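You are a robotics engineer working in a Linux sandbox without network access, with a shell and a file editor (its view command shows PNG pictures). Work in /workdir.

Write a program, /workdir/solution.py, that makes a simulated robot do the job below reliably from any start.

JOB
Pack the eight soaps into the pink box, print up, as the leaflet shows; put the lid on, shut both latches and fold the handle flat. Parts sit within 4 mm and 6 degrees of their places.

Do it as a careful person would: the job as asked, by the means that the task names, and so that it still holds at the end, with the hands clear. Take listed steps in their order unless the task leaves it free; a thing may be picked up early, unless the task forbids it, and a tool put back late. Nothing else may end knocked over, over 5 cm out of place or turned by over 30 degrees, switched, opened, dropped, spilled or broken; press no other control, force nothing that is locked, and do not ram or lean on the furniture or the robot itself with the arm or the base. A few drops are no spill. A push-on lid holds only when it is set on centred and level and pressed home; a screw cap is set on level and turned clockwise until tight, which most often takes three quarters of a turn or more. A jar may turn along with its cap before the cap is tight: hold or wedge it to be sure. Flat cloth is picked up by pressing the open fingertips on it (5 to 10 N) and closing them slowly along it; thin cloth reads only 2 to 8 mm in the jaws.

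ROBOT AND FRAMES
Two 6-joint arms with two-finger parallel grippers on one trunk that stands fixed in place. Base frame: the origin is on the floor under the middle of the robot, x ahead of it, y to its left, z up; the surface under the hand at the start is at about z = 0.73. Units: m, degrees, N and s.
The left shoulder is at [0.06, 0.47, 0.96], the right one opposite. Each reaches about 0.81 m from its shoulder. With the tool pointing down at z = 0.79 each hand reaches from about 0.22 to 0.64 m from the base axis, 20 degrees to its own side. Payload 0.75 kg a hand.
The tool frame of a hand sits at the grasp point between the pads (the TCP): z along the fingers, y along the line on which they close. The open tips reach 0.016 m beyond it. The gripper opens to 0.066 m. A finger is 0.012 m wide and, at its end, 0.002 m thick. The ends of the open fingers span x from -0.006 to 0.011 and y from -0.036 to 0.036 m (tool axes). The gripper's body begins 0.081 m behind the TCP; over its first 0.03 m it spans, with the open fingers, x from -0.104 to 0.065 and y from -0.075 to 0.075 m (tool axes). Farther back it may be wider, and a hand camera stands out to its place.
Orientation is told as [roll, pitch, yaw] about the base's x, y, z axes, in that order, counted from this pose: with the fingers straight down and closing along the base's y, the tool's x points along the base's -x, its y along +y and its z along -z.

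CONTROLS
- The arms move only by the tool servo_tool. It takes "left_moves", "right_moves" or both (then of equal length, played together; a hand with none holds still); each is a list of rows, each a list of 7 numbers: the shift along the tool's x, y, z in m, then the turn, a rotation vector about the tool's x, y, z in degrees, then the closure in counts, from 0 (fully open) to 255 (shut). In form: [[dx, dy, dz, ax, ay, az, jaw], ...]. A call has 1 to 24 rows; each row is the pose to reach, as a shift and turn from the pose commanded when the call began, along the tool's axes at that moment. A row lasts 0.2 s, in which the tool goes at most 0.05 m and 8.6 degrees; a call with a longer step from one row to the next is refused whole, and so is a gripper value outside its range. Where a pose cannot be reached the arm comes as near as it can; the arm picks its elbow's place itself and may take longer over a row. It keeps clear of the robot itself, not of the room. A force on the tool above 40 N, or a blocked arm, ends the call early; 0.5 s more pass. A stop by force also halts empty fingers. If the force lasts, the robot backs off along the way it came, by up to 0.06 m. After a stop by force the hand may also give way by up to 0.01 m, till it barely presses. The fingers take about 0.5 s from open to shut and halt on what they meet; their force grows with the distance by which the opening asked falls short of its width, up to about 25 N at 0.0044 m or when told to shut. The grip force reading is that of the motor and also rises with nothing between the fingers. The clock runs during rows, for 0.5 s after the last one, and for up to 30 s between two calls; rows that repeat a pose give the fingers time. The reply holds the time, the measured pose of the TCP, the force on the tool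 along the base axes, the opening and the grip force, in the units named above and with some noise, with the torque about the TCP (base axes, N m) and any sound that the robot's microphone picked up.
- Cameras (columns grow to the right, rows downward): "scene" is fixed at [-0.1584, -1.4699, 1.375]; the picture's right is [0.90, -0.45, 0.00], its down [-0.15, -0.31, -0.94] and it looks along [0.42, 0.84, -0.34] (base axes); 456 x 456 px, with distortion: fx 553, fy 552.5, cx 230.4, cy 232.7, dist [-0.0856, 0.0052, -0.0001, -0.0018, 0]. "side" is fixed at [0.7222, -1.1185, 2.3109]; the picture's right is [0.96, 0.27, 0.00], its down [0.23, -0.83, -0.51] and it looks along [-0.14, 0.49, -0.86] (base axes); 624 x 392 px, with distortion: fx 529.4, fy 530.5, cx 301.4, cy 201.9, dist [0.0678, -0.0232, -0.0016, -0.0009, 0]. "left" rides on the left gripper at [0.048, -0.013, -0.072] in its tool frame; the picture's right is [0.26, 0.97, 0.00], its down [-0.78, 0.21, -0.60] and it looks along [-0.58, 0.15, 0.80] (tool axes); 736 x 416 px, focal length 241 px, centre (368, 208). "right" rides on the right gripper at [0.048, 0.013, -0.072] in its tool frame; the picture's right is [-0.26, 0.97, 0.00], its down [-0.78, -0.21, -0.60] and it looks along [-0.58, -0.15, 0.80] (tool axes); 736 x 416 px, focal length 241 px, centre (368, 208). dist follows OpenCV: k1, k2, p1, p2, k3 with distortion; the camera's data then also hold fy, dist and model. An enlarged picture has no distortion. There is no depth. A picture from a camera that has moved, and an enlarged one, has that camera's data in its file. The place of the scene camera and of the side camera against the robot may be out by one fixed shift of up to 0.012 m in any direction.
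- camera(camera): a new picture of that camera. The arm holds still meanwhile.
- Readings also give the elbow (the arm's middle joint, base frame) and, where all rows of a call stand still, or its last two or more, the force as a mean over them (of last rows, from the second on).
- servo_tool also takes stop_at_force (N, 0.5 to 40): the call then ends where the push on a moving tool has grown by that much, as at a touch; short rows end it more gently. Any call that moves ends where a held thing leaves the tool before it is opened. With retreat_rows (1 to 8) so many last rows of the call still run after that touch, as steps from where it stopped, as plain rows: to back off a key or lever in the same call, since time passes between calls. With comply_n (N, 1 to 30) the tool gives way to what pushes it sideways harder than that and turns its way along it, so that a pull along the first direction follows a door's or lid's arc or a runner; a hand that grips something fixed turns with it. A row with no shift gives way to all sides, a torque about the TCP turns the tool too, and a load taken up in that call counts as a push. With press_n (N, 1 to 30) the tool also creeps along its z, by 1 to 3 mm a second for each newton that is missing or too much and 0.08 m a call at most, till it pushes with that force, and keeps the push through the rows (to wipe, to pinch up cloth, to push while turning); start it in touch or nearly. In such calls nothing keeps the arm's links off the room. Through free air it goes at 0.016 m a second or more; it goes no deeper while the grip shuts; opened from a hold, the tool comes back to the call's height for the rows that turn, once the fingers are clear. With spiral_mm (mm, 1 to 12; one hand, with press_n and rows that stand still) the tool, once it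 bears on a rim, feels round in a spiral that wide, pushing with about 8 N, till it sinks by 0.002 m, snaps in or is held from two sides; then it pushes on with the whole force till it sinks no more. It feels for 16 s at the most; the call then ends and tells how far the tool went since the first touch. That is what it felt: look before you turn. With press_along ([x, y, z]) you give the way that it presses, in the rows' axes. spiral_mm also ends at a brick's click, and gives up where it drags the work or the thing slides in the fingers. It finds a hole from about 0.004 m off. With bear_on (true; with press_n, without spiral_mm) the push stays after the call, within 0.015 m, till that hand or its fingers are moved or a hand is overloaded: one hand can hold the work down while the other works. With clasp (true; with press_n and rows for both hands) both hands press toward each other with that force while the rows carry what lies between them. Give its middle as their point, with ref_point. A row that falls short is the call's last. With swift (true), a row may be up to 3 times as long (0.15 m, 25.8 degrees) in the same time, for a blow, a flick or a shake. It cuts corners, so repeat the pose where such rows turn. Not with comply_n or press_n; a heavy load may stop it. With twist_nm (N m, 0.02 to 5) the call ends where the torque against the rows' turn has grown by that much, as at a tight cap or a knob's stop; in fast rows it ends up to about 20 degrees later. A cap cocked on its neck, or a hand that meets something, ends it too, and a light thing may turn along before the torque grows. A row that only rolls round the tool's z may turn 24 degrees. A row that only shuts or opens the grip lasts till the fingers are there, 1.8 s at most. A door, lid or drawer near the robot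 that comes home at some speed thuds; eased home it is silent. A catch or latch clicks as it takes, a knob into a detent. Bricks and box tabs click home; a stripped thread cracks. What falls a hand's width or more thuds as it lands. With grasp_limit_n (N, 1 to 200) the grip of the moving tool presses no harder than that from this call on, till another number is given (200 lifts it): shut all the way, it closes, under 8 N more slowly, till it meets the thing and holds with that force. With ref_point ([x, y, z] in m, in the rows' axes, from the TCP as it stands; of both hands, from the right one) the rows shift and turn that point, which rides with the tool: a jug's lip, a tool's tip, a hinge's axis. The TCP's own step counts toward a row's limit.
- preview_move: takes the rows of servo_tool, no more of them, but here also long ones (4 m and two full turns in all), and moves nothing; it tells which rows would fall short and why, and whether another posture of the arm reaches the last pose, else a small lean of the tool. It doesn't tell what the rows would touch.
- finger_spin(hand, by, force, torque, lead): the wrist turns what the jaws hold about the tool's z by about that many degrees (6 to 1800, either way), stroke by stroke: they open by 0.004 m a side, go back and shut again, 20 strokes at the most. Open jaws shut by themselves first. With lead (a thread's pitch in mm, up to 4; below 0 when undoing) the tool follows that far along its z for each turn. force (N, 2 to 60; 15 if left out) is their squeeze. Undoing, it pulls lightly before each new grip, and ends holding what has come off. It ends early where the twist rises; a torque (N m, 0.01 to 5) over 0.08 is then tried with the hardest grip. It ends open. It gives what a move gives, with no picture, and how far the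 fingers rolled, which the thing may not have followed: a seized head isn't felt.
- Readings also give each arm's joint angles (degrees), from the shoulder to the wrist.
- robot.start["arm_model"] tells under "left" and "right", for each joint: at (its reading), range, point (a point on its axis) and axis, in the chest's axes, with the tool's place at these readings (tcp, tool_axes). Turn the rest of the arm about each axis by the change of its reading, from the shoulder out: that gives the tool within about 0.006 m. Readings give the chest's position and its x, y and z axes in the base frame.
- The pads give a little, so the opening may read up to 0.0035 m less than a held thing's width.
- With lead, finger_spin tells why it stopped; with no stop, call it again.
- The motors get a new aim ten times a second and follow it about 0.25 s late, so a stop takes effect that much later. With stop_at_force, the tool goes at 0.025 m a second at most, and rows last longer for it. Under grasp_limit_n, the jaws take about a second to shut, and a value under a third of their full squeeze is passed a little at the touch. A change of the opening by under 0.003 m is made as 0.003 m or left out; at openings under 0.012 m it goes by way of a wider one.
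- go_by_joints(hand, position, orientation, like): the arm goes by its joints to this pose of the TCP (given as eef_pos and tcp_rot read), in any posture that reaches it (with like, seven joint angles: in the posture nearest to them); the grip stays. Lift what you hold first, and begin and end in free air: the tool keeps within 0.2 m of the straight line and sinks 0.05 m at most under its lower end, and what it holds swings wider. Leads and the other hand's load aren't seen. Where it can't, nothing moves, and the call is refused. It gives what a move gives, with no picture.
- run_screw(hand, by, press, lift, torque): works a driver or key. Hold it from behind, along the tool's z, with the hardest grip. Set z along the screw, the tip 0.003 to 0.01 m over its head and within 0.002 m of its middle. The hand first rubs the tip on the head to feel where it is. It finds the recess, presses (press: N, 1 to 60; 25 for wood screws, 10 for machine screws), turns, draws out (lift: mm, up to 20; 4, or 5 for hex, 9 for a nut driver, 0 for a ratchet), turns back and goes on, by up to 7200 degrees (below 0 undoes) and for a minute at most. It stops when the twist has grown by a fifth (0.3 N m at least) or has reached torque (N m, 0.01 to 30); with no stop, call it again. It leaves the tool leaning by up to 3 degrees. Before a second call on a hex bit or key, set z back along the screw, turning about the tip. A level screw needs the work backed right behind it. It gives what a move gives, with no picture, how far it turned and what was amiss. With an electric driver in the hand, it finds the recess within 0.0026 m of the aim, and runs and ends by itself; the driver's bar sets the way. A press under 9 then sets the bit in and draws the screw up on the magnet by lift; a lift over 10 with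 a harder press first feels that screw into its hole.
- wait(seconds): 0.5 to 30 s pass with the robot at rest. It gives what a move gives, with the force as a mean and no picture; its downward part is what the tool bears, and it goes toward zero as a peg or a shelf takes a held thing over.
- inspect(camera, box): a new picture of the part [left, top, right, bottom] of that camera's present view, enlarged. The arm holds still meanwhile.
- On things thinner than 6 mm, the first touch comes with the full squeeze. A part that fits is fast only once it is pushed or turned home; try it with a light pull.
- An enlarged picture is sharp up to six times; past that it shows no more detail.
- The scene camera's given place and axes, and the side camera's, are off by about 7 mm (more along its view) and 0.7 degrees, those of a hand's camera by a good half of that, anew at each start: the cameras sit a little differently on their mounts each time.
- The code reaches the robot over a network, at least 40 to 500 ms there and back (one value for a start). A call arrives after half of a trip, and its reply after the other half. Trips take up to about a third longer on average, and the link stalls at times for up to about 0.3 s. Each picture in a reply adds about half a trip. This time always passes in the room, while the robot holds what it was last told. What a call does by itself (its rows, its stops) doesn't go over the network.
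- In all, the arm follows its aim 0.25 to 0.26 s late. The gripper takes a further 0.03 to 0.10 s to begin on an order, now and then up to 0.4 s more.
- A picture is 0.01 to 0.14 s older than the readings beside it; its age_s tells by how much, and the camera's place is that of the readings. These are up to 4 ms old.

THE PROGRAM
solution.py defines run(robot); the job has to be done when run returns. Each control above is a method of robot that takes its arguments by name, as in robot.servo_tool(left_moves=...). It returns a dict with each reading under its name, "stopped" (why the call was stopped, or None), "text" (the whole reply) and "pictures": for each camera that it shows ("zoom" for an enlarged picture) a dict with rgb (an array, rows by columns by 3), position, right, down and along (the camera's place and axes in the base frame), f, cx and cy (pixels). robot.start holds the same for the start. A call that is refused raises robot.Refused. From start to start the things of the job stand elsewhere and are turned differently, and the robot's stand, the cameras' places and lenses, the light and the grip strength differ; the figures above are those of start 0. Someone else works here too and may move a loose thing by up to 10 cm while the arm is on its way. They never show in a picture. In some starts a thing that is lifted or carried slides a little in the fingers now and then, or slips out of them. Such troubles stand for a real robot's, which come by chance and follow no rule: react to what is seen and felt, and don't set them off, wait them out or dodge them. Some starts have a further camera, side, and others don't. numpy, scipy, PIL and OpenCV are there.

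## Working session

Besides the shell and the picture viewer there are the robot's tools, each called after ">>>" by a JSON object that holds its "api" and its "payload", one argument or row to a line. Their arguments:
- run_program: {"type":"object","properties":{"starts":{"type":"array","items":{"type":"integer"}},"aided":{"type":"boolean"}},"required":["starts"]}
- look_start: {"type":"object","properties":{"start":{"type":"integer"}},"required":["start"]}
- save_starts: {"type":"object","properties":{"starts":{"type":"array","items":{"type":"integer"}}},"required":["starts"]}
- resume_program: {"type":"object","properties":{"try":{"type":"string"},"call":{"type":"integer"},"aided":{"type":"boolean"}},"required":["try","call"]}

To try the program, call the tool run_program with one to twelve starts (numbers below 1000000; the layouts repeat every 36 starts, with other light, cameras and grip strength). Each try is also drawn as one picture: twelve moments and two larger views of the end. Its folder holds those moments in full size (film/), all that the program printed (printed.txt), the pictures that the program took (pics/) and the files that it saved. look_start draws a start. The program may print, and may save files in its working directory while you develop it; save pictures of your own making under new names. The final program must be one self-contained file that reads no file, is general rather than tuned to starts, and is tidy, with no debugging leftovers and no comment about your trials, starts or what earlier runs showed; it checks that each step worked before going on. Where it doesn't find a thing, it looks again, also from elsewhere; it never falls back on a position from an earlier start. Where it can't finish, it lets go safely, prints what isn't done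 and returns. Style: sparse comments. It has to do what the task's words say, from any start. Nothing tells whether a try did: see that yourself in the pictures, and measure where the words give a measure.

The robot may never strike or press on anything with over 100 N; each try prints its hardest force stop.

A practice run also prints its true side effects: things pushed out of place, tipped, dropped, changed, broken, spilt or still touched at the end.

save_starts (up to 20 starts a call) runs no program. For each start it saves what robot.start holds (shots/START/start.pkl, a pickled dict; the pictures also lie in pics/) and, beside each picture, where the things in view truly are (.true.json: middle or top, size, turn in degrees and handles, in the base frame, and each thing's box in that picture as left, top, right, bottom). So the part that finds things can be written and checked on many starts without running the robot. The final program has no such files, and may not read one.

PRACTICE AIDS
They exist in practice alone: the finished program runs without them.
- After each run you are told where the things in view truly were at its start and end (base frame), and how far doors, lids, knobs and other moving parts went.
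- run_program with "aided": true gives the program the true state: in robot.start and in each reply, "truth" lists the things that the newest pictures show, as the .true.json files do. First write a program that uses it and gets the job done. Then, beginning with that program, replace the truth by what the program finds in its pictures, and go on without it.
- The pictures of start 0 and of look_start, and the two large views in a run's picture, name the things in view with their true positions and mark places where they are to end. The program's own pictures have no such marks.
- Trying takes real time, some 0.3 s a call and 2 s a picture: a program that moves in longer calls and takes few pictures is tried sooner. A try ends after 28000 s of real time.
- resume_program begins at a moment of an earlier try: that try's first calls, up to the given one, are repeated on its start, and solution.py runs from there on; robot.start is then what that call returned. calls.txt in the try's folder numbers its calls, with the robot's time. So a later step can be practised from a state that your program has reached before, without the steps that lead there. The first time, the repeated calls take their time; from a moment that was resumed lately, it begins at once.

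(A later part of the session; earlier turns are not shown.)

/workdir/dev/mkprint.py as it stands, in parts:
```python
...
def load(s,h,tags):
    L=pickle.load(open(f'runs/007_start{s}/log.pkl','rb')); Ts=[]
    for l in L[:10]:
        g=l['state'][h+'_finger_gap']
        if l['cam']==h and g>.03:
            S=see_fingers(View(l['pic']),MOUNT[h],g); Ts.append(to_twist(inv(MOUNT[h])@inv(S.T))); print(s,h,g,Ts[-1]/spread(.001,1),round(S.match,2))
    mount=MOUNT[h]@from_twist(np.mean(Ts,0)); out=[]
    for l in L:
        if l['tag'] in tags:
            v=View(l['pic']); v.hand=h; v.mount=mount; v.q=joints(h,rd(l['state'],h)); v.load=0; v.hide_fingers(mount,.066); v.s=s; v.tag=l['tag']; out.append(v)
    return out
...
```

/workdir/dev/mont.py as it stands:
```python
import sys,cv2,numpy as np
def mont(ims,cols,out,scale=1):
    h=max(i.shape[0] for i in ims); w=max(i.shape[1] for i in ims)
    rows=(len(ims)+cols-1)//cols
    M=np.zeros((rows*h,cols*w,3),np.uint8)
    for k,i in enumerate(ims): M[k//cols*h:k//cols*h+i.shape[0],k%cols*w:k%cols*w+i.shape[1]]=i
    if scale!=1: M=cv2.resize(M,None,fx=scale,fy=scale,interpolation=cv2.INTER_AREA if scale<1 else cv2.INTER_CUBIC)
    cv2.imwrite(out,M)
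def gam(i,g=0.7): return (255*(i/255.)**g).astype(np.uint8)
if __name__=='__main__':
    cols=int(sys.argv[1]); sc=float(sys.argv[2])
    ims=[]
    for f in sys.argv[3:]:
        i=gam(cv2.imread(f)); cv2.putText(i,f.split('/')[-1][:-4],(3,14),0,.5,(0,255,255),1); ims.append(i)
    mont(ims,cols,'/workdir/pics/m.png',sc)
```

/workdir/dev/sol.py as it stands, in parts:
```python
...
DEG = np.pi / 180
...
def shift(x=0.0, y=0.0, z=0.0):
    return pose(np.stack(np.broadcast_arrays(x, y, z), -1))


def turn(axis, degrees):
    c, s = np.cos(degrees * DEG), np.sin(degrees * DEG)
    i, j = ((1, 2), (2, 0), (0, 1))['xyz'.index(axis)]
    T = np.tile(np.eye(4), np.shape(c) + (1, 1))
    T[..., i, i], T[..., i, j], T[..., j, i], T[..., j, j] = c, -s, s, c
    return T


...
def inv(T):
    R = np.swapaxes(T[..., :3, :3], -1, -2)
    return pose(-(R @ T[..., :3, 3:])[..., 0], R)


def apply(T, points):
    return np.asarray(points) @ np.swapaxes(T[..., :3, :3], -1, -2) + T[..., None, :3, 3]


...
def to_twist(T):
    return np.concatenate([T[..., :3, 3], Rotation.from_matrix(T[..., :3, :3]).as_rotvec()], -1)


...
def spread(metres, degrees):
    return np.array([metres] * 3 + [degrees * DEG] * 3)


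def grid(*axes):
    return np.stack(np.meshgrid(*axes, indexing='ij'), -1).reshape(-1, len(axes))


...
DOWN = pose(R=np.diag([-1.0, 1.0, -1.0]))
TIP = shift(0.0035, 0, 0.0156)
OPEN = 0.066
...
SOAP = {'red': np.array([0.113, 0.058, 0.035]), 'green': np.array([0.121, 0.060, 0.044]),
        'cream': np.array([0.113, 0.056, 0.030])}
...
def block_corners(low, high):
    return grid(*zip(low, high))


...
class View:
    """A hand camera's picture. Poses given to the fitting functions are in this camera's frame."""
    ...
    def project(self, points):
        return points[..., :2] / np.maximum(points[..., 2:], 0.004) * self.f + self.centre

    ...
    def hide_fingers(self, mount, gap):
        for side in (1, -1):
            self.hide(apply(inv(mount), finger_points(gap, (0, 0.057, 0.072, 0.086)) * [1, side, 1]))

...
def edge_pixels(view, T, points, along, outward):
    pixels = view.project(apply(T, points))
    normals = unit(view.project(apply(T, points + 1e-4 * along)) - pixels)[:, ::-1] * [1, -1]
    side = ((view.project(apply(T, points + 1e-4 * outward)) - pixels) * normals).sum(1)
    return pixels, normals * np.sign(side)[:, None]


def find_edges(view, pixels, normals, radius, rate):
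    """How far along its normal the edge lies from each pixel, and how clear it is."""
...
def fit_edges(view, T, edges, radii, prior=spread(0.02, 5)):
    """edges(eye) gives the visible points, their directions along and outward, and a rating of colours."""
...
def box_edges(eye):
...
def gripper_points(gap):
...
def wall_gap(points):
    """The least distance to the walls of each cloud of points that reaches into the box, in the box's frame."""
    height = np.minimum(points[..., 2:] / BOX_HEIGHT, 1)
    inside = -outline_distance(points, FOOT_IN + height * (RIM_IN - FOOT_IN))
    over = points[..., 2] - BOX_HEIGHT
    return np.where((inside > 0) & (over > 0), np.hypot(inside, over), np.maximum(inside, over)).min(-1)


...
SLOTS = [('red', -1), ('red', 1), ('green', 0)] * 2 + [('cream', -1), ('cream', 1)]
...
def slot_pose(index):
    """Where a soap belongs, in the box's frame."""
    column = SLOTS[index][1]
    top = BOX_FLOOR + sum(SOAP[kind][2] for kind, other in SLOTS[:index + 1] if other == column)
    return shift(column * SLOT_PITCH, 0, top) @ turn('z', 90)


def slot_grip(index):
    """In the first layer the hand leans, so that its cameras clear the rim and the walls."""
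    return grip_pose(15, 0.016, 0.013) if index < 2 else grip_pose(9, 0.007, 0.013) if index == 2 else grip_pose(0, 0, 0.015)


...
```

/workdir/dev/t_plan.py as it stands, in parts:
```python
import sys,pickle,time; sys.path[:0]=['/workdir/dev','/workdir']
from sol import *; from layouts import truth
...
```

>>> {"api": "run_program", "payload": {
  "starts": [4],
  "aided": true
}}

```text
start 4: the program ran to its end; ended at 600 s after 356 calls; force stops 0; side effects: none; picture: runs/011_start4/film.png
truly, at the start (base frame, m): storage box middle [0.468, -0.27, 0.805], turned 104.0 degrees; soap pack middle [0.291, 0.196, 0.747], turned -96.0 degrees; soap pack middle [0.477, -0.015, 0.747], turned -96.0 degrees; soap pack middle [0.586, 0.16, 0.745], turned -129.0 degrees; soap pack middle [0.302, 0.013, 0.752], turned 83.0 degrees; soap pack middle [0.482, 0.163, 0.752], turned -90.0 degrees; soap pack middle [0.386, 0.005, 0.747], turned -88.0 degrees; soap pack middle [0.581, 0.008, 0.747], turned -103.0 degrees; soap pack middle [0.378, 0.165, 0.745], turned -95.0 degrees; soap box lid middle [0.467, -0.631, 0.741], turned -176.0 degrees; pink box left latch middle [0.506, -0.421, 0.841], turned to 168.0 degrees (shut 0.0, open 168.0); soap lid carry handle middle [0.467, -0.631, 0.773], turned to 90.0 degrees (shut 0.0, open 90.0)
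truly, at the end (base frame, m): storage box middle [0.468, -0.27, 0.805], turned 104.0 degrees; soap pack middle [0.486, -0.334, 0.785], turned -165.0 degrees; soap pack middle [0.45, -0.206, 0.75], turned -166.0 degrees; soap pack middle [0.448, -0.203, 0.818], turned -165.0 degrees; soap pack middle [0.468, -0.269, 0.755], turned 15.0 degrees; soap pack middle [0.47, -0.27, 0.799], turned -165.0 degrees; soap pack middle [0.484, -0.332, 0.75], turned -166.0 degrees; soap pack middle [0.452, -0.202, 0.785], turned -166.0 degrees; soap pack middle [0.486, -0.34, 0.818], turned 14.0 degrees; soap box lid middle [0.467, -0.631, 0.741], turned -176.0 degrees; pink box left latch middle [0.506, -0.421, 0.841], turned to 167.9 degrees (shut 0.0, open 168.0); soap lid carry handle middle [0.467, -0.631, 0.773], turned to 90.0 degrees (shut 0.0, open 90.0)
truly, parts that move: pink box left latch turns from 0 (shut) to 168 (open) degrees: 168 at the start, 167.9 to 168 on the way, 167.9 at the end; soap lid carry handle turns from 0 (shut) to 90 (open) degrees: 90 at the start, 90 to 90 on the way, 90 at the end; pink box right latch turns from 0 (shut) to 168 (open) degrees: 168 at the start, 168 to 168 on the way, 168 at the end
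9] [0.33 0.02] 0.0
   [216] l sees g0.94 c0.95 c0.94  
   [225] l sees c0.93  tip in green [  0.2  -0.3 -16. ] [-0.1 -0.3 -0.1]
   [227] l sees   tip in green [  0.3  -0.2 -16.1] [ 0.1 -0.3 -0. ]
   [235] r sees g0.91 c0.94  
   [244] r sees   tip in green [ -1.6  -1.  -16.1] [   2.4   -1.1 -179.8]
placing 5 [0. 0.] 0.0327
   [247] r sees   tip in green [ -1.2  -0.3 -16.5] [ -0.2   0.3 179.7]
box seen False
placing 5 [0. 0.] 0.035
   [250] r sees   tip in green [ -1.2  -0.3 -16.5] [ -0.    0.1 179.8]
placing 5 [0. 0.] 0.0349
settled True [ 1.3 -0.7 -2.1]
lowered True [1.5 1.3 0.5] [-0.9 -0.9  9.2]
   [264] r sees l0.67 r0.91 r0.91 g0.89  
packed 5 True [-1.8 -0.3] -0.0
move cream carry left [0.383 0.162] [0.31 0.02] -60.0
   [268] l sees c0.91  
   [277] l sees   tip in cream [  1.2  -0.4 -17.1] [-1.3 -1.  -0.5]
   [280] l sees   tip in cream [  1.1  -0.2 -16.9] [-0.6 -0.8 -0.5]
   [291] r sees c0.85  
   [299] r sees   tip in cream [  5.2  -0.1 -15.9] [ 0.5 -2.2  0.4]
placing 6 [-2.  0.] 0.0061
   [302] r sees r0.95  tip in cream [  4.9  -0.  -15.7] [ 0.7 -1.7  0.5]
box seen False
placing 6 [-2.  0.] 0.006
   [305] r sees   tip in cream [  5.   -0.1 -15.7] [ 0.4 -1.9  0.5]
placing 6 [-1.  0.] 0.0048
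settled True [0.4 0.  0.6]
lowered True [-0.1 -0.2  0.4] [ 0.4 -1.1  5. ]
   [314] r sees l0.84 r0.91 g0.89 c0.92  
packed 6 True [-0.1  0.4] -0.3
move cream drag left [0.59  0.155] [ 0.39  -0.005] -130.0
   [319] l sees c0.95  
drag press [ 0.0052 -0.0103  0.0017] [-7.1  4.7 17.1]
drag end [ 0.0173 -0.0042  0.0029] [ 0.5  6.6 14.1]
   [324] l sees c0.94  
   [329] r sees c0.95  
   [342] r sees   tip in cream [ -1.4  -0.2 -16.2] [   0.7    0.4 -180. ]
placing 7 [0. 0.] 0.0048
   [345] r sees c0.95  tip in cream [ -0.8  -0.3 -15.8] [  0.9   1.9 179.8]
box seen False
placing 7 [0. 0.] 0.005
   [348] r sees g0.85  tip in cream [ -1.1  -0.3 -15.8] [  0.7   0.8 179.9]
placing 7 [0. 0.] 0.0049
settled True [-0.4  0.4 -2. ]
lowered True [-2.4 -0.5 -0.1] [-0.3 -0.3  0.5]
   [356] r sees l0.67 g0.89 c0.94 c0.92  
packed 7 True [2.  0.2] 0.2
   box True [  0.471  -0.275 103.921];   lid True [ 0.471 -0.655  4.902];   red True [   0.486   -0.337 -166.189];   red True [   0.456   -0.206 -166.281];   red True [   0.454   -0.211 -166.465];   red True [   0.489   -0.339 -165.628];   green True [   0.473   -0.275 -166.174];   cream True [   0.452   -0.207 -165.842];   green True [ 0.471 -0.274 14.521];   cream True [ 0.488 -0.344 13.664];   leaflet False [0.676 0.065 2.   ];
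```

View /workdir/runs/011_start4/film.png

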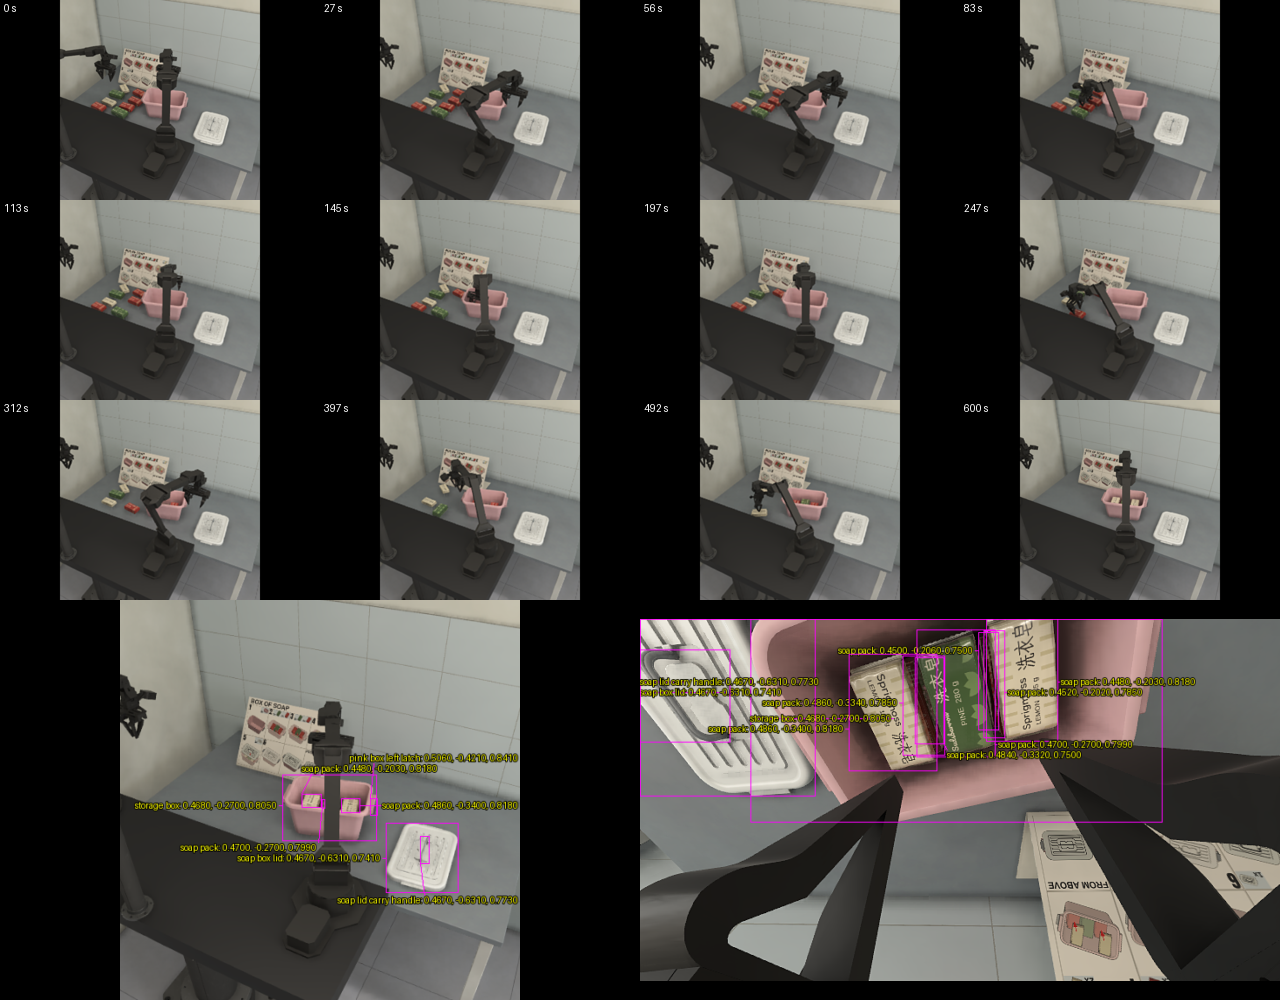

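```bash
cd /workdir && head -c 9000 runs/011_start4/printed.txt
```

```text
   [7] r sees b0.89 l0.97 r0.94 g0.89  
   [9] r sees b0.96 l0.89 r0.95  
   [12] r sees b0.93 r0.90 c0.89  
   [14] r sees l1.00  
   [21] l sees r0.86 r0.89 c0.93 r0.88 g0.94 c0.96  
   [24] l sees r0.87 r0.86 r0.85 g0.95 c0.93 c0.97 g0.90  
   [26] l sees r0.94 c0.95  
   [29] l sees r0.87 r0.89 g0.92 c0.93 c0.95  
   [32] l sees r0.88 r0.88 r0.86 g0.95 c0.94 g0.87  
   [34] l sees r0.86 r0.89 c0.95  
   [38] r sees b0.82 r0.90 r0.91  
   [41] r sees r0.92  
   [43] r sees l1.00  
   [46] r sees r0.97 r0.89 r0.93 c0.90 c0.94 r0.93  
   box True [  0.473  -0.269 104.326];   lid True [ 0.472 -0.642  4.366];   red True [  0.39    0.007 -88.014];   red True [   0.585    0.01  -102.51 ];   red True [  0.48   -0.014 -96.4  ];   red True [  0.296   0.198 -96.246];   green True [  0.487   0.164 -90.015];   cream True [   0.59     0.162 -129.523];   green True [ 0.306  0.014 82.572];   cream True [  0.383   0.167 -95.524];   leaflet False [0.676 0.065 2.   ];
   [49] r sees r0.97 r0.96  
   [61] r sees r0.95  tip in red [-17.4   0.  -11.1] [  0.6 -15.  179.3]
placing 0 [10.  0.] 0.0048
   [63] r sees   tip in red [-17.4   0.1 -11.1] [  0.6 -14.9 179.3]
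box seen False
placing 0 [10.  0.] 0.0049
   [65] r sees   tip in red [-17.4   0.  -11.1] [  0.7 -14.9 179.3]
placing 0 [11.  0.] 0.0069
settled True [ 0.   0.1 -1.6]
lowered True [0.9 2.9 0.2] [-2.7 -1.1 -1.2]
   [73] r sees l0.71 r0.93 r0.68  
packed 0 True [-0.4 -5.3] -0.3
   [76] r sees r0.94 r0.96  
   [88] r sees   tip in red [-16.3   0.1 -12.6] [  0.1 -15.2 179.9]
placing 1 [-10.   0.] 0.0048
   [90] r sees r0.97  tip in red [-16.2   0.1 -12.5] [  0.2 -15.  179.8]
box seen False
placing 1 [-10.   0.] 0.0051
   [92] r sees   tip in red [-16.2   0.1 -12.5] [  0.1 -15.  179.8]
placing 1 [-10.   0.] 0.0051
settled True [ 0.7  0.3 -1.2]
lowered True [-0.5 -1.4 -0.9] [-3.2 -0.8 -0.8]
   [102] r sees l0.69 r0.93 r0.88  
packed 1 True [1.5 7. ] -0.2
   [105] r sees g0.96  
   [112] r sees   tip in green [  5.3  -0.1 -17.2] [-0.3 -7.4  0.2]
placing 2 [ 0. -2.] 0.0065
   [114] r sees   tip in green [  5.4  -0.1 -17.3] [-0.3 -7.5  0.2]
box seen False
placing 2 [ 0. -2.] 0.0064
   [116] r sees   tip in green [  5.5  -0.  -17.4] [-0.2 -7.6  0.2]
placing 2 [ 0. -2.] 0.0062
settled True [ 0.3 -0.1  0.2]
lowered True [-0.   1.2  0.5] [-1.6  0.8  1. ]
   [126] r sees l0.65 r0.92 r0.87 g0.85  
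packed 2 True [0.1 0.5] 0.5
move red carry left [0.296 0.195] [0.29 0.02] -90.0
   [129] l sees r0.90 c0.93  
   [139] l sees   tip in red [ -0.9  -0.1 -17.8] [-0.1  0.4 -0.1]
   [141] l sees   tip in red [ -0.8  -0.1 -17.8] [ 0.   0.4 -0.1]
   [149] r sees r0.93  
   [157] r sees   tip in red [  0.5  -0.  -16.2] [   0.6    0.4 -179.7]
placing 3 [6. 0.] 0.0059
   [160] r sees r0.94  tip in red [  0.5  -0.  -16.1] [   0.7    0.5 -179.7]
box seen False
placing 3 [6. 0.] 0.0059
   [162] r sees   tip in red [  0.4  -0.  -16.3] [   0.7    0.3 -179.7]
placing 3 [6. 0.] 0.0058
settled True [-0.2 -1.1 -2.8]
lowered True [ 2.1  2.1 -0.2] [ 4.6  1.7 11.5]
   [175] r sees l0.69 r0.88 r0.91 g0.84  
packed 3 True [-1.9 -2.7] 0.4
move red drag left [0.585 0.005] [ 0.385 -0.04 ] -103.0
   [178] l sees r0.94  
drag press [ 0.0047 -0.0079  0.0035] [-5.   4.4 13.1]
drag end [ 0.0153 -0.0081  0.0043] [ 5.6 -3.1 10.6]
   [183] l sees r0.93  
   [187] r sees r0.94  
   [193] r sees   tip in red [ -0.8   0.  -15.2] [   0.     0.  -179.6]
placing 4 [-5.  0.] 0.0062
   [196] r sees r0.88 c0.93  tip in red [ -0.7   0.  -15.2] [   0.     0.1 -179.7]
box seen False
placing 4 [-5.  0.] 0.0062
   [199] r sees   tip in red [ -0.8   0.  -15.3] [   0.1   -0.  -179.6]
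placing 4 [-5.  0.] 0.0062
settled True [-0.7  0.2 -2.1]
lowered True [0.7 1.2 0.4] [-1.7 -1.5  1.8]
   [212] r sees b0.72 l0.79 r0.95 r0.91 g0.83  
packed 4 True [-1.9  0.2] -0.2
move green carry left [0.488 0.159] [0.33 0.02] 0.0
   [216] l sees g0.94 c0.95 c0.94  
   [225] l sees c0.93  tip in green [  0.2  -0.3 -16. ] [-0.1 -0.3 -0.1]
   [227] l sees   tip in green [  0.3  -0.2 -16.1] [ 0.1 -0.3 -0. ]
   [235] r sees g0.91 c0.94  
   [244] r sees   tip in green [ -1.6  -1.  -16.1] [   2.4   -1.1 -179.8]
placing 5 [0. 0.] 0.0327
   [247] r sees   tip in green [ -1.2  -0.3 -16.5] [ -0.2   0.3 179.7]
box seen False
placing 5 [0. 0.] 0.035
   [250] r sees   tip in green [ -1.2  -0.3 -16.5] [ -0.    0.1 179.8]
placing 5 [0. 0.] 0.0349
settled True [ 1.3 -0.7 -2.1]
lowered True [1.5 1.3 0.5] [-0.9 -0.9  9.2]
   [264] r sees l0.67 r0.91 r0.91 g0.89  
packed 5 True [-1.8 -0.3] -0.0
move cream carry left [0.383 0.162] [0.31 0.02] -60.0
   [268] l sees c0.91  
   [277] l sees   tip in cream [  1.2  -0.4 -17.1] [-1.3 -1.  -0.5]
   [280] l sees   tip in cream [  1.1  -0.2 -16.9] [-0.6 -0.8 -0.5]
   [291] r sees c0.85  
   [299] r sees   tip in cream [  5.2  -0.1 -15.9] [ 0.5 -2.2  0.4]
placing 6 [-2.  0.] 0.0061
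   [302] r sees r0.95  tip in cream [  4.9  -0.  -15.7] [ 0.7 -1.7  0.5]
box seen False
placing 6 [-2.  0.] 0.006
   [305] r sees   tip in cream [  5.   -0.1 -15.7] [ 0.4 -1.9  0.5]
placing 6 [-1.  0.] 0.0048
settled True [0.4 0.  0.6]
lowered True [-0.1 -0.2  0.4] [ 0.4 -1.1  5. ]
   [314] r sees l0.84 r0.91 g0.89 c0.92  
packed 6 True [-0.1  0.4] -0.3
move cream drag left [0.59  0.155] [ 0.39  -0.005] -130.0
   [319] l sees c0.95  
drag press [ 0.0052 -0.0103  0.0017] [-7.1  4.7 17.1]
drag end [ 0.0173 -0.0042  0.0029] [ 0.5  6.6 14.1]
   [324] l sees c0.94  
   [329] r sees c0.95  
   [342] r sees   tip in cream [ -1.4  -0.2 -16.2] [   0.7    0.4 -180. ]
placing 7 [0. 0.] 0.0048
   [345] r sees c0.95  tip in cream [ -0.8  -0.3 -15.8] [  0.9   1.9 179.8]
box seen False
placing 7 [0. 0.] 0.005
   [348] r sees g0.85  tip in cream [ -1.1  -0.3 -15.8] [  0.7   0.8 179.9]
placing 7 [0. 0.] 0.0049
settled True [-0.4  0.4 -2. ]
lowered True [-2.4 -0.5 -0.1] [-0.3 -0.3  0.5]
   [356] r sees l0.67 g0.89 c0.94 c0.92  
packed 7 True [2.  0.2] 0.2
   box True [  0.471  -0.275 103.921];   lid True [ 0.471 -0.655  4.902];   red True [   0.486   -0.337 -166.189];   red True [   0.456   -0.206 -166.281];   red True [   0.454   -0.211 -166.465];   red True [   0.489   -0.339 -165.628];   green True [   0.473   -0.275 -166.174];   cream True [   0.452   -0.207 -165.842];   green True [ 0.471 -0.274 14.521];   cream True [ 0.488 -0.344 13.664];   leaflet False [0.676 0.065 2.   ];
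```

```bash
cd /workdir && ls runs/011_start4/pics | grep png | tr '\n' ' ' | cut -c1-900; cd runs/011_start4/pics; python ../../../dev/mont.py 2 0.9 064_right.png 066_right.png 074_right.png 127_right.png 161_right.png 213_right.png
```

```text
000_left.png 000_right.png 000_scene.png 000_side.png 005_right.png 007_right.png 008_right.png 011_right.png 013_right.png 014_right.png 017_right.png 022_left.png 025_left.png 026_left.png 028_left.png 029_left.png 032_left.png 034_left.png 035_left.png 038_left.png 039_left.png 041_left.png 045_right.png 046_right.png 049_right.png 050_right.png 052_right.png 055_right.png 056_right.png 059_right.png 060_right.png 073_right.png 074_right.png 077_right.png 079_right.png 088_right.png 089_right.png 092_right.png 093_right.png 106_right.png 107_right.png 109_right.png 112_right.png 123_right.png 126_right.png 127_right.png 134_right.png 135_right.png 137_right.png 140_right.png 150_right.png 151_right.png 155_left.png 166_left.png 168_left.png 176_right.png 177_right.png 185_right.png 186_right.png 190_right.png 192_right.png 205_right.png 206_right.png 210_left.png 215_left.png 219_righ[ WARN:0@0.006] global loadsave.cpp:275 findDecoder imread_('064_right.png'): can't open/read file: check file path/integrity
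Traceback (most recent call last):
  File "/workdir/runs/011_start4/pics/../../../dev/mont.py", line 14, in <module>
    i=gam(cv2.imread(f)); cv2.putText(i,f.split('/')[-1][:-4],(3,14),0,.5,(0,255,255),1); ims.append(i)
  File "/workdir/runs/011_start4/pics/../../../dev/mont.py", line 9, in gam
    def gam(i,g=0.7): return (255*(i/255.)**g).astype(np.uint8)
                                   ~^~~~~
TypeError: unsupported operand type(s) for /: 'NoneType' and 'float'
```

View /workdir/pics/m.png

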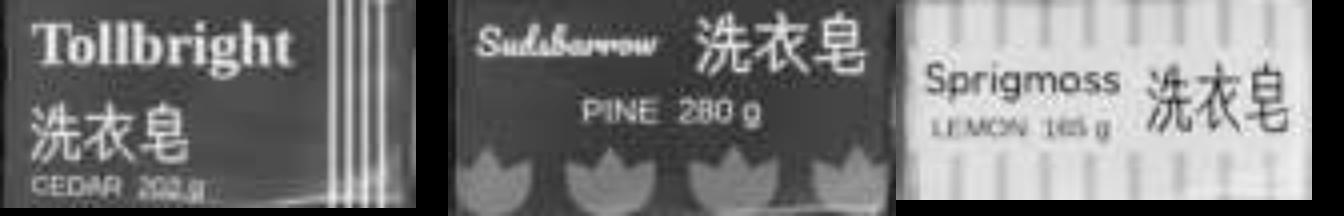

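```bash
cd /workdir && head -16 runs/011_start4/calls.txt; cat > dev/lg.py <<'E'
import sys,os,pickle,glob,json
sys.path.insert(0,'/workdir/dev')
from sol import *
from mont import mont,gam
np.set_printoptions(suppress=True, precision=4, linewidth=170)
def rundir(r): return glob.glob(f'/workdir/runs/{r}*')[0]
def load(r):
    d=rundir(r); L=pickle.load(open(d+'/log.pkl','rb'))
    calls=[l.split() for l in open(d+'/calls.txt') if l[0].isdigit()]
    cams=[int(c[0]) for c in calls if c[3] in('camera','inspect')]
    files=sorted((f for f in glob.glob(d+'/pics/*.png') if not os.path.basename(f).startswith('000')),key=lambda f:int(os.path.basename(f).split('_')[0]))
    m=dict(zip(cams[::-1],files[::-1])); off=0
    for e in L: e['file']=m.get(e['n']+e.get('off',0))
    return {e['n']:e for e in L}
def view(e):
    p=json.load(open(e['file'][:-3]+'json')); p['rgb']=cv2.imread(e['file'])[...,::-1]
    v=View(p,e['balance']); v.hide_fingers(e['mount'],e['gap']); v.hand,v.q,v.load,v.mount=e['hand'],e['q'],e['load'],e['mount']
    return v
def img(e,g=0.7):
    i=gam(cv2.imread(e['file']),g); cv2.putText(i,str(e['n']),(3,14),0,.5,(0,255,255),1); return i
def dots(i,v,T,pts,c=(0,255,0)):
    P=apply(T,pts)
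    for u in v.project(P[P[:,2]>0.01]):
        if np.abs(u).max()<3000: cv2.circle(i,tuple(np.round((u-.5)*16).astype(int)),12,c,-1,cv2.LINE_AA,4)
if __name__=='__main__':
    L=load(sys.argv[1]); mont([img(L[int(n)]) for n in sys.argv[4:]],int(sys.argv[2]),'/workdir/pics/m.png',float(sys.argv[3]))
E
python dev/lg.py 011 2 0.9 63 65 73 126 160 212
```

```text
1 3.3 s servo_tool
2 5.2 s servo_tool
3 6.9 s servo_tool
4 7.2 s camera
5 9.1 s servo_tool
6 9.4 s camera
7 10.1 s camera
8 13.8 s servo_tool
9 14.2 s camera
10 18.5 s servo_tool
11 18.8 s camera
12 19.3 s camera
13 23.6 s servo_tool
14 23.9 s camera
15 26.7 s servo_tool
16 29.4 s servo_tool
```

View /workdir/pics/m.png

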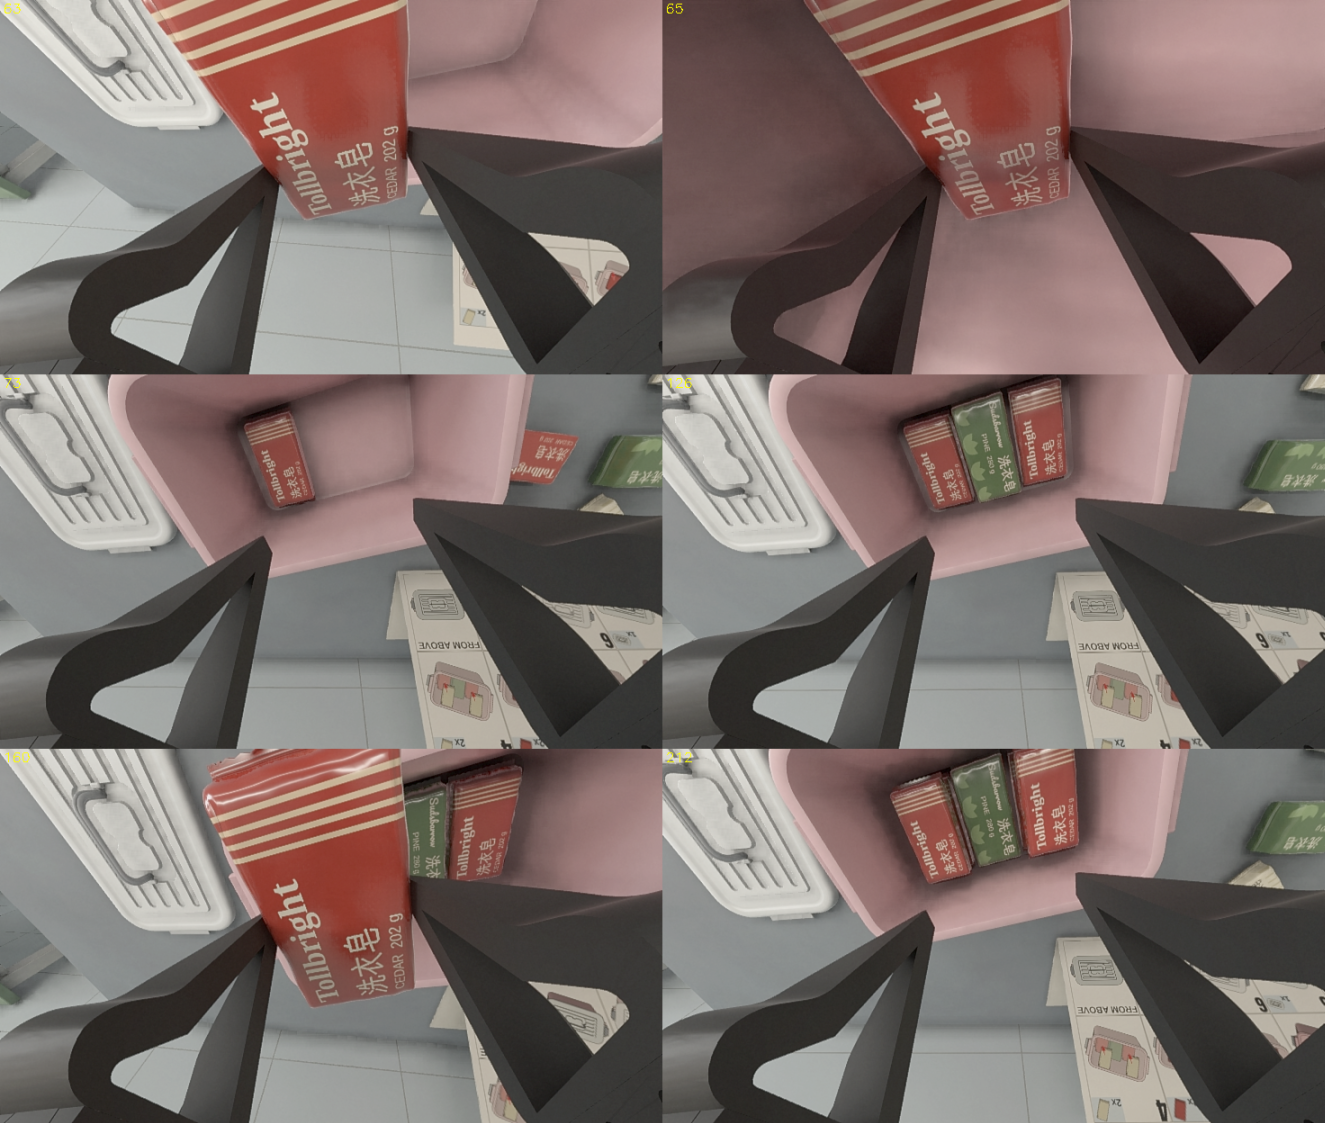

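```bash
cd /workdir && cat > dev/t_box.py <<'E'
from lg import *
L=load('011'); ims=[]
for n in (9,73,126,212):
    e=L[n]; v=view(e); T=inv(e['cam'])@e['poses'][0][1]
    i=img(e); 
    for radii in ((6,4,3,3),(12,8,6,4,3,3)):
        s=fit_edges(v,T,box_edges,radii)
        print(n,radii,s and (s.match,s.seen,to_twist(inv(T)@s.T)/spread(.001,1)))
    pts,al,out,rate=box_edges(inv(s.T)[:3,3]); px,no=edge_pixels(v,s.T,pts,al,out); off,cl=find_edges(v,px,no,3,rate)
    i=cv2.resize(i,None,fx=2,fy=2,interpolation=cv2.INTER_CUBIC)
    for p,o,c in zip(px,off,cl):
        cv2.circle(i,tuple(np.round((p*2-.5)*16).astype(int)),24,(0,255,0) if c>.25 and abs(o)<1 else (0,0,255) if c>.25 else (255,0,0),-1,cv2.LINE_AA,4)
    ims.append(i[:520,150:1250])
mont(ims,2,'pics/m.png',0.8)
E
python dev/t_box.py
```

```text
9 (6, 4, 3, 3) (np.float64(0.9583333333333334), np.float64(0.6153846153846154), array([-0.3093, -0.1864,  0.3283,  0.081 ,  0.4798,  0.0846]))
9 (12, 8, 6, 4, 3, 3) (np.float64(0.9583333333333334), np.float64(0.6153846153846154), array([-0.3099, -0.1847,  0.3276,  0.0813,  0.4795,  0.0845]))
73 (6, 4, 3, 3) (np.float64(0.5666666666666667), np.float64(0.4), array([ 0.1478, -0.4901,  1.6778, -1.2115, -1.1202,  1.1669]))
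73 (12, 8, 6, 4, 3, 3) (np.float64(0.7076923076923077), np.float64(0.4166666666666667), array([-3.6397, -0.5942, -1.3531, -0.1918,  0.6933,  0.0246]))
126 (6, 4, 3, 3) (np.float64(0.6923076923076923), np.float64(0.4166666666666667), array([-2.7393, -0.2901, -1.7679, -0.1396,  0.9221,  0.0095]))
126 (12, 8, 6, 4, 3, 3) (np.float64(0.6923076923076923), np.float64(0.4166666666666667), array([-2.7388, -0.2942, -1.769 , -0.1422,  0.9224,  0.0094]))
212 (6, 4, 3, 3) (np.float64(0.7205882352941176), np.float64(0.4358974358974359), array([-0.6875, -0.2052, -1.3522, -0.0701,  0.865 , -0.0934]))
212 (12, 8, 6, 4, 3, 3) (np.float64(0.7205882352941176), np.float64(0.4358974358974359), array([-0.6878, -0.2075, -1.35  , -0.0717,  0.8689, -0.0909]))
```

View /workdir/pics/m.png

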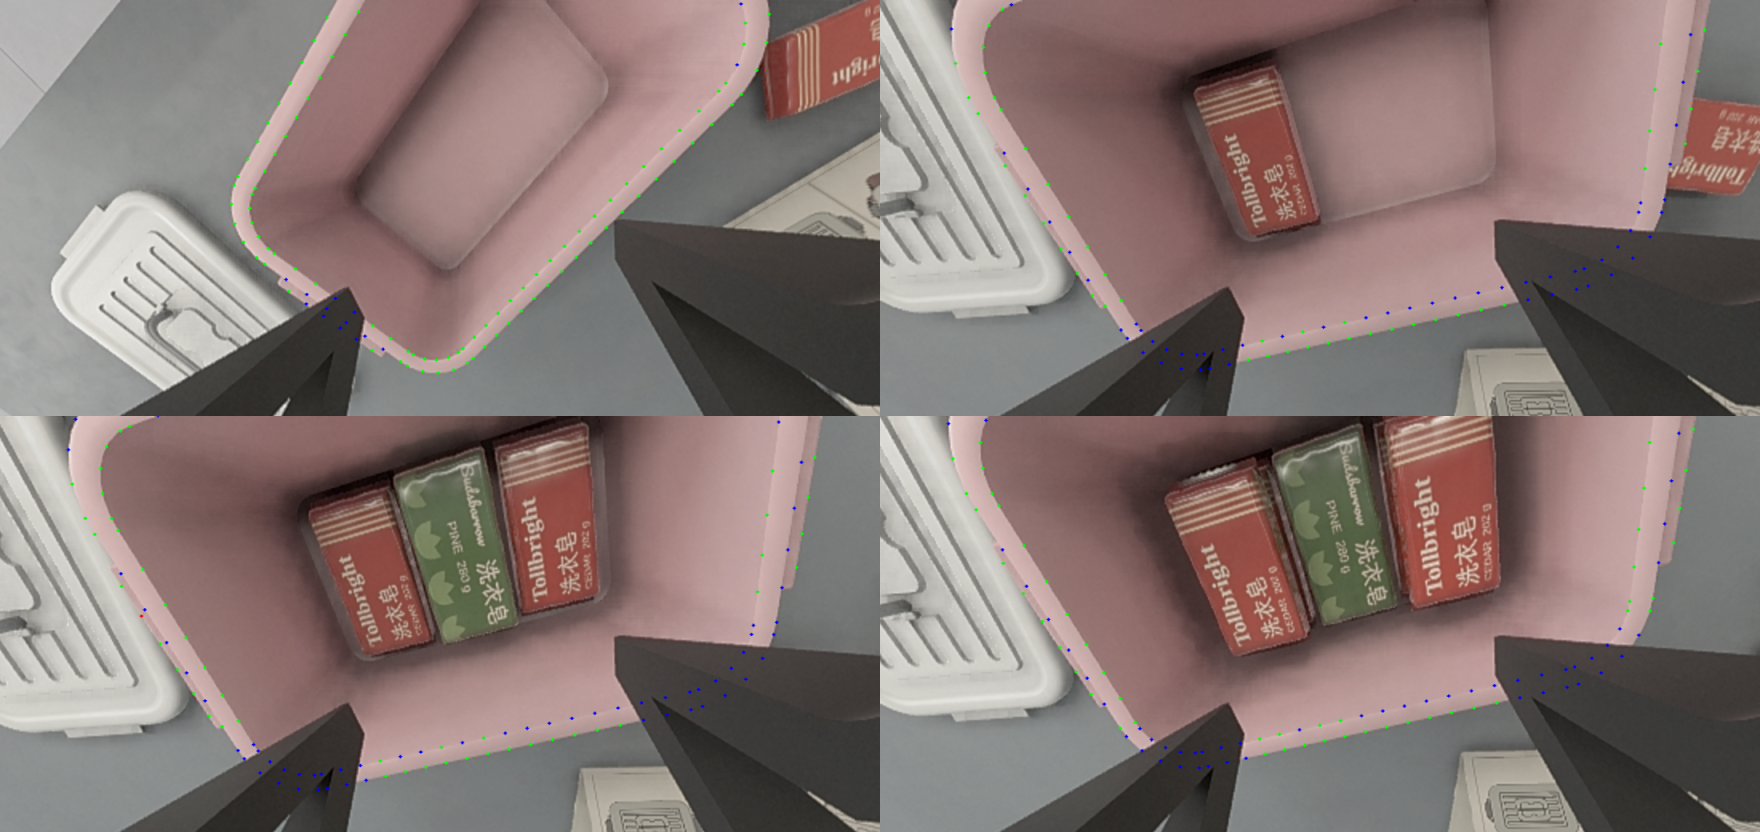

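```bash
cd /workdir && cat > dev/t_regrip.py <<'E'
from lg import *
def rocked(kind, roll, pitch):
    middle = shift(z=-SOAP[kind][2] / 2)
    T = middle @ turn('y', pitch) @ turn('x', roll) @ inv(middle)
    corners = block_corners(*(np.array([[-.5,-.5,-1],[.5,.5,0]])*SOAP[kind]+[[.003],[-.003]]))
    return shift(z=corners[:,2].min()-apply(T,corners)[...,2].min(-1))@T
for index in (0,2,3,6):
    kind=SLOTS[index][0]
    for flip in (0,):
        slot=slot_pose(index)
        A=grid(np.arange(-24,25),[0]).astype(float)
        tools=slot@rocked(kind,A[:,0],A[:,1])@slot_grip(index)
        room=wall_gap(apply(tools,gripper_points(OPEN)))
        print(index,'place',[(int(a),round(r*1000,1)) for a,r in zip(A[:,0],room) if r>0.002][::2])
        # regrip
        for out in (0,0.004):
          G=grid(np.arange(-26,27,2),np.arange(0,31,3),np.arange(-0.01,0.031,0.005))
          depth=0.008+0.033*np.abs(np.sin(G[:,0]*DEG))
          tools=shift(np.sign(slot[0,3])*out)@slot@shift(G[:,2],0,-depth)@turn('x',G[:,0])@turn('y',-G[:,1])@DOWN@inv(TIP)
          room=wall_gap(apply(tools,gripper_points(OPEN)))
          c=np.abs(G)@[1,.3,200]+4000*np.maximum(0.004-room,0); b=c.argmin(); print('  regrip',out,G[b],room[b].round(4),depth[b].round(4))
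E
python dev/t_regrip.py
```

```text
0 place [(10, np.float64(2.1)), (12, np.float64(4.9)), (14, np.float64(4.8)), (16, np.float64(4.7)), (18, np.float64(3.2))]
  regrip 0 [12.    18.     0.025] 0.0034 0.0149
  regrip 0.004 [14.   21.    0.03] 0.002 0.016
2 place [(-20, np.float64(2.6)), (-18, np.float64(4.1)), (-16, np.float64(5.5)), (-14, np.float64(6.8)), (-12, np.float64(7.8)), (-10, np.float64(8.7)), (-8, np.float64(9.3)), (-6, np.float64(9.8)), (-4, np.float64(10.1)), (-2, np.float64(10.2)), (0, np.float64(10.1)), (2, np.float64(10.2)), (4, np.float64(10.1)), (6, np.float64(9.8)), (8, np.float64(9.3)), (10, np.float64(8.7)), (12, np.float64(7.8)), (14, np.float64(6.8)), (16, np.float64(5.5)), (18, np.float64(4.1)), (20, np.float64(2.6))]
  regrip 0 [0. 3. 0.] 0.0054 0.008
  regrip 0.004 [0. 3. 0.] 0.0054 0.008
3 place [(3, np.float64(3.1)), (5, np.float64(6.4)), (7, np.float64(9.3)), (9, np.float64(12.0)), (11, np.float64(14.7)), (13, np.float64(16.6)), (15, np.float64(15.7)), (17, np.float64(14.6)), (19, np.float64(13.3)), (21, np.float64(11.9)), (23, np.float64(10.4))]
  regrip 0 [4. 0. 0.] 0.0055 0.0103
  regrip 0.004 [6. 0. 0.] 0.0038 0.0114
6 place [(-2, np.float64(2.3)), (0, np.float64(4.5)), (2, np.float64(6.9)), (4, np.float64(9.3)), (6, np.float64(11.9)), (8, np.float64(14.9)), (10, np.float64(18.1)), (12, np.float64(21.0)), (14, np.float64(22.9)), (16, np.float64(24.0)), (18, np.float64(24.6)), (20, np.float64(25.3)), (22, np.float64(25.9)), (24, np.float64(26.7))]
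  regrip 0 [0. 0. 0.] 0.0055 0.008
  regrip 0.004 [2. 0. 0.] 0.0043 0.0092
```

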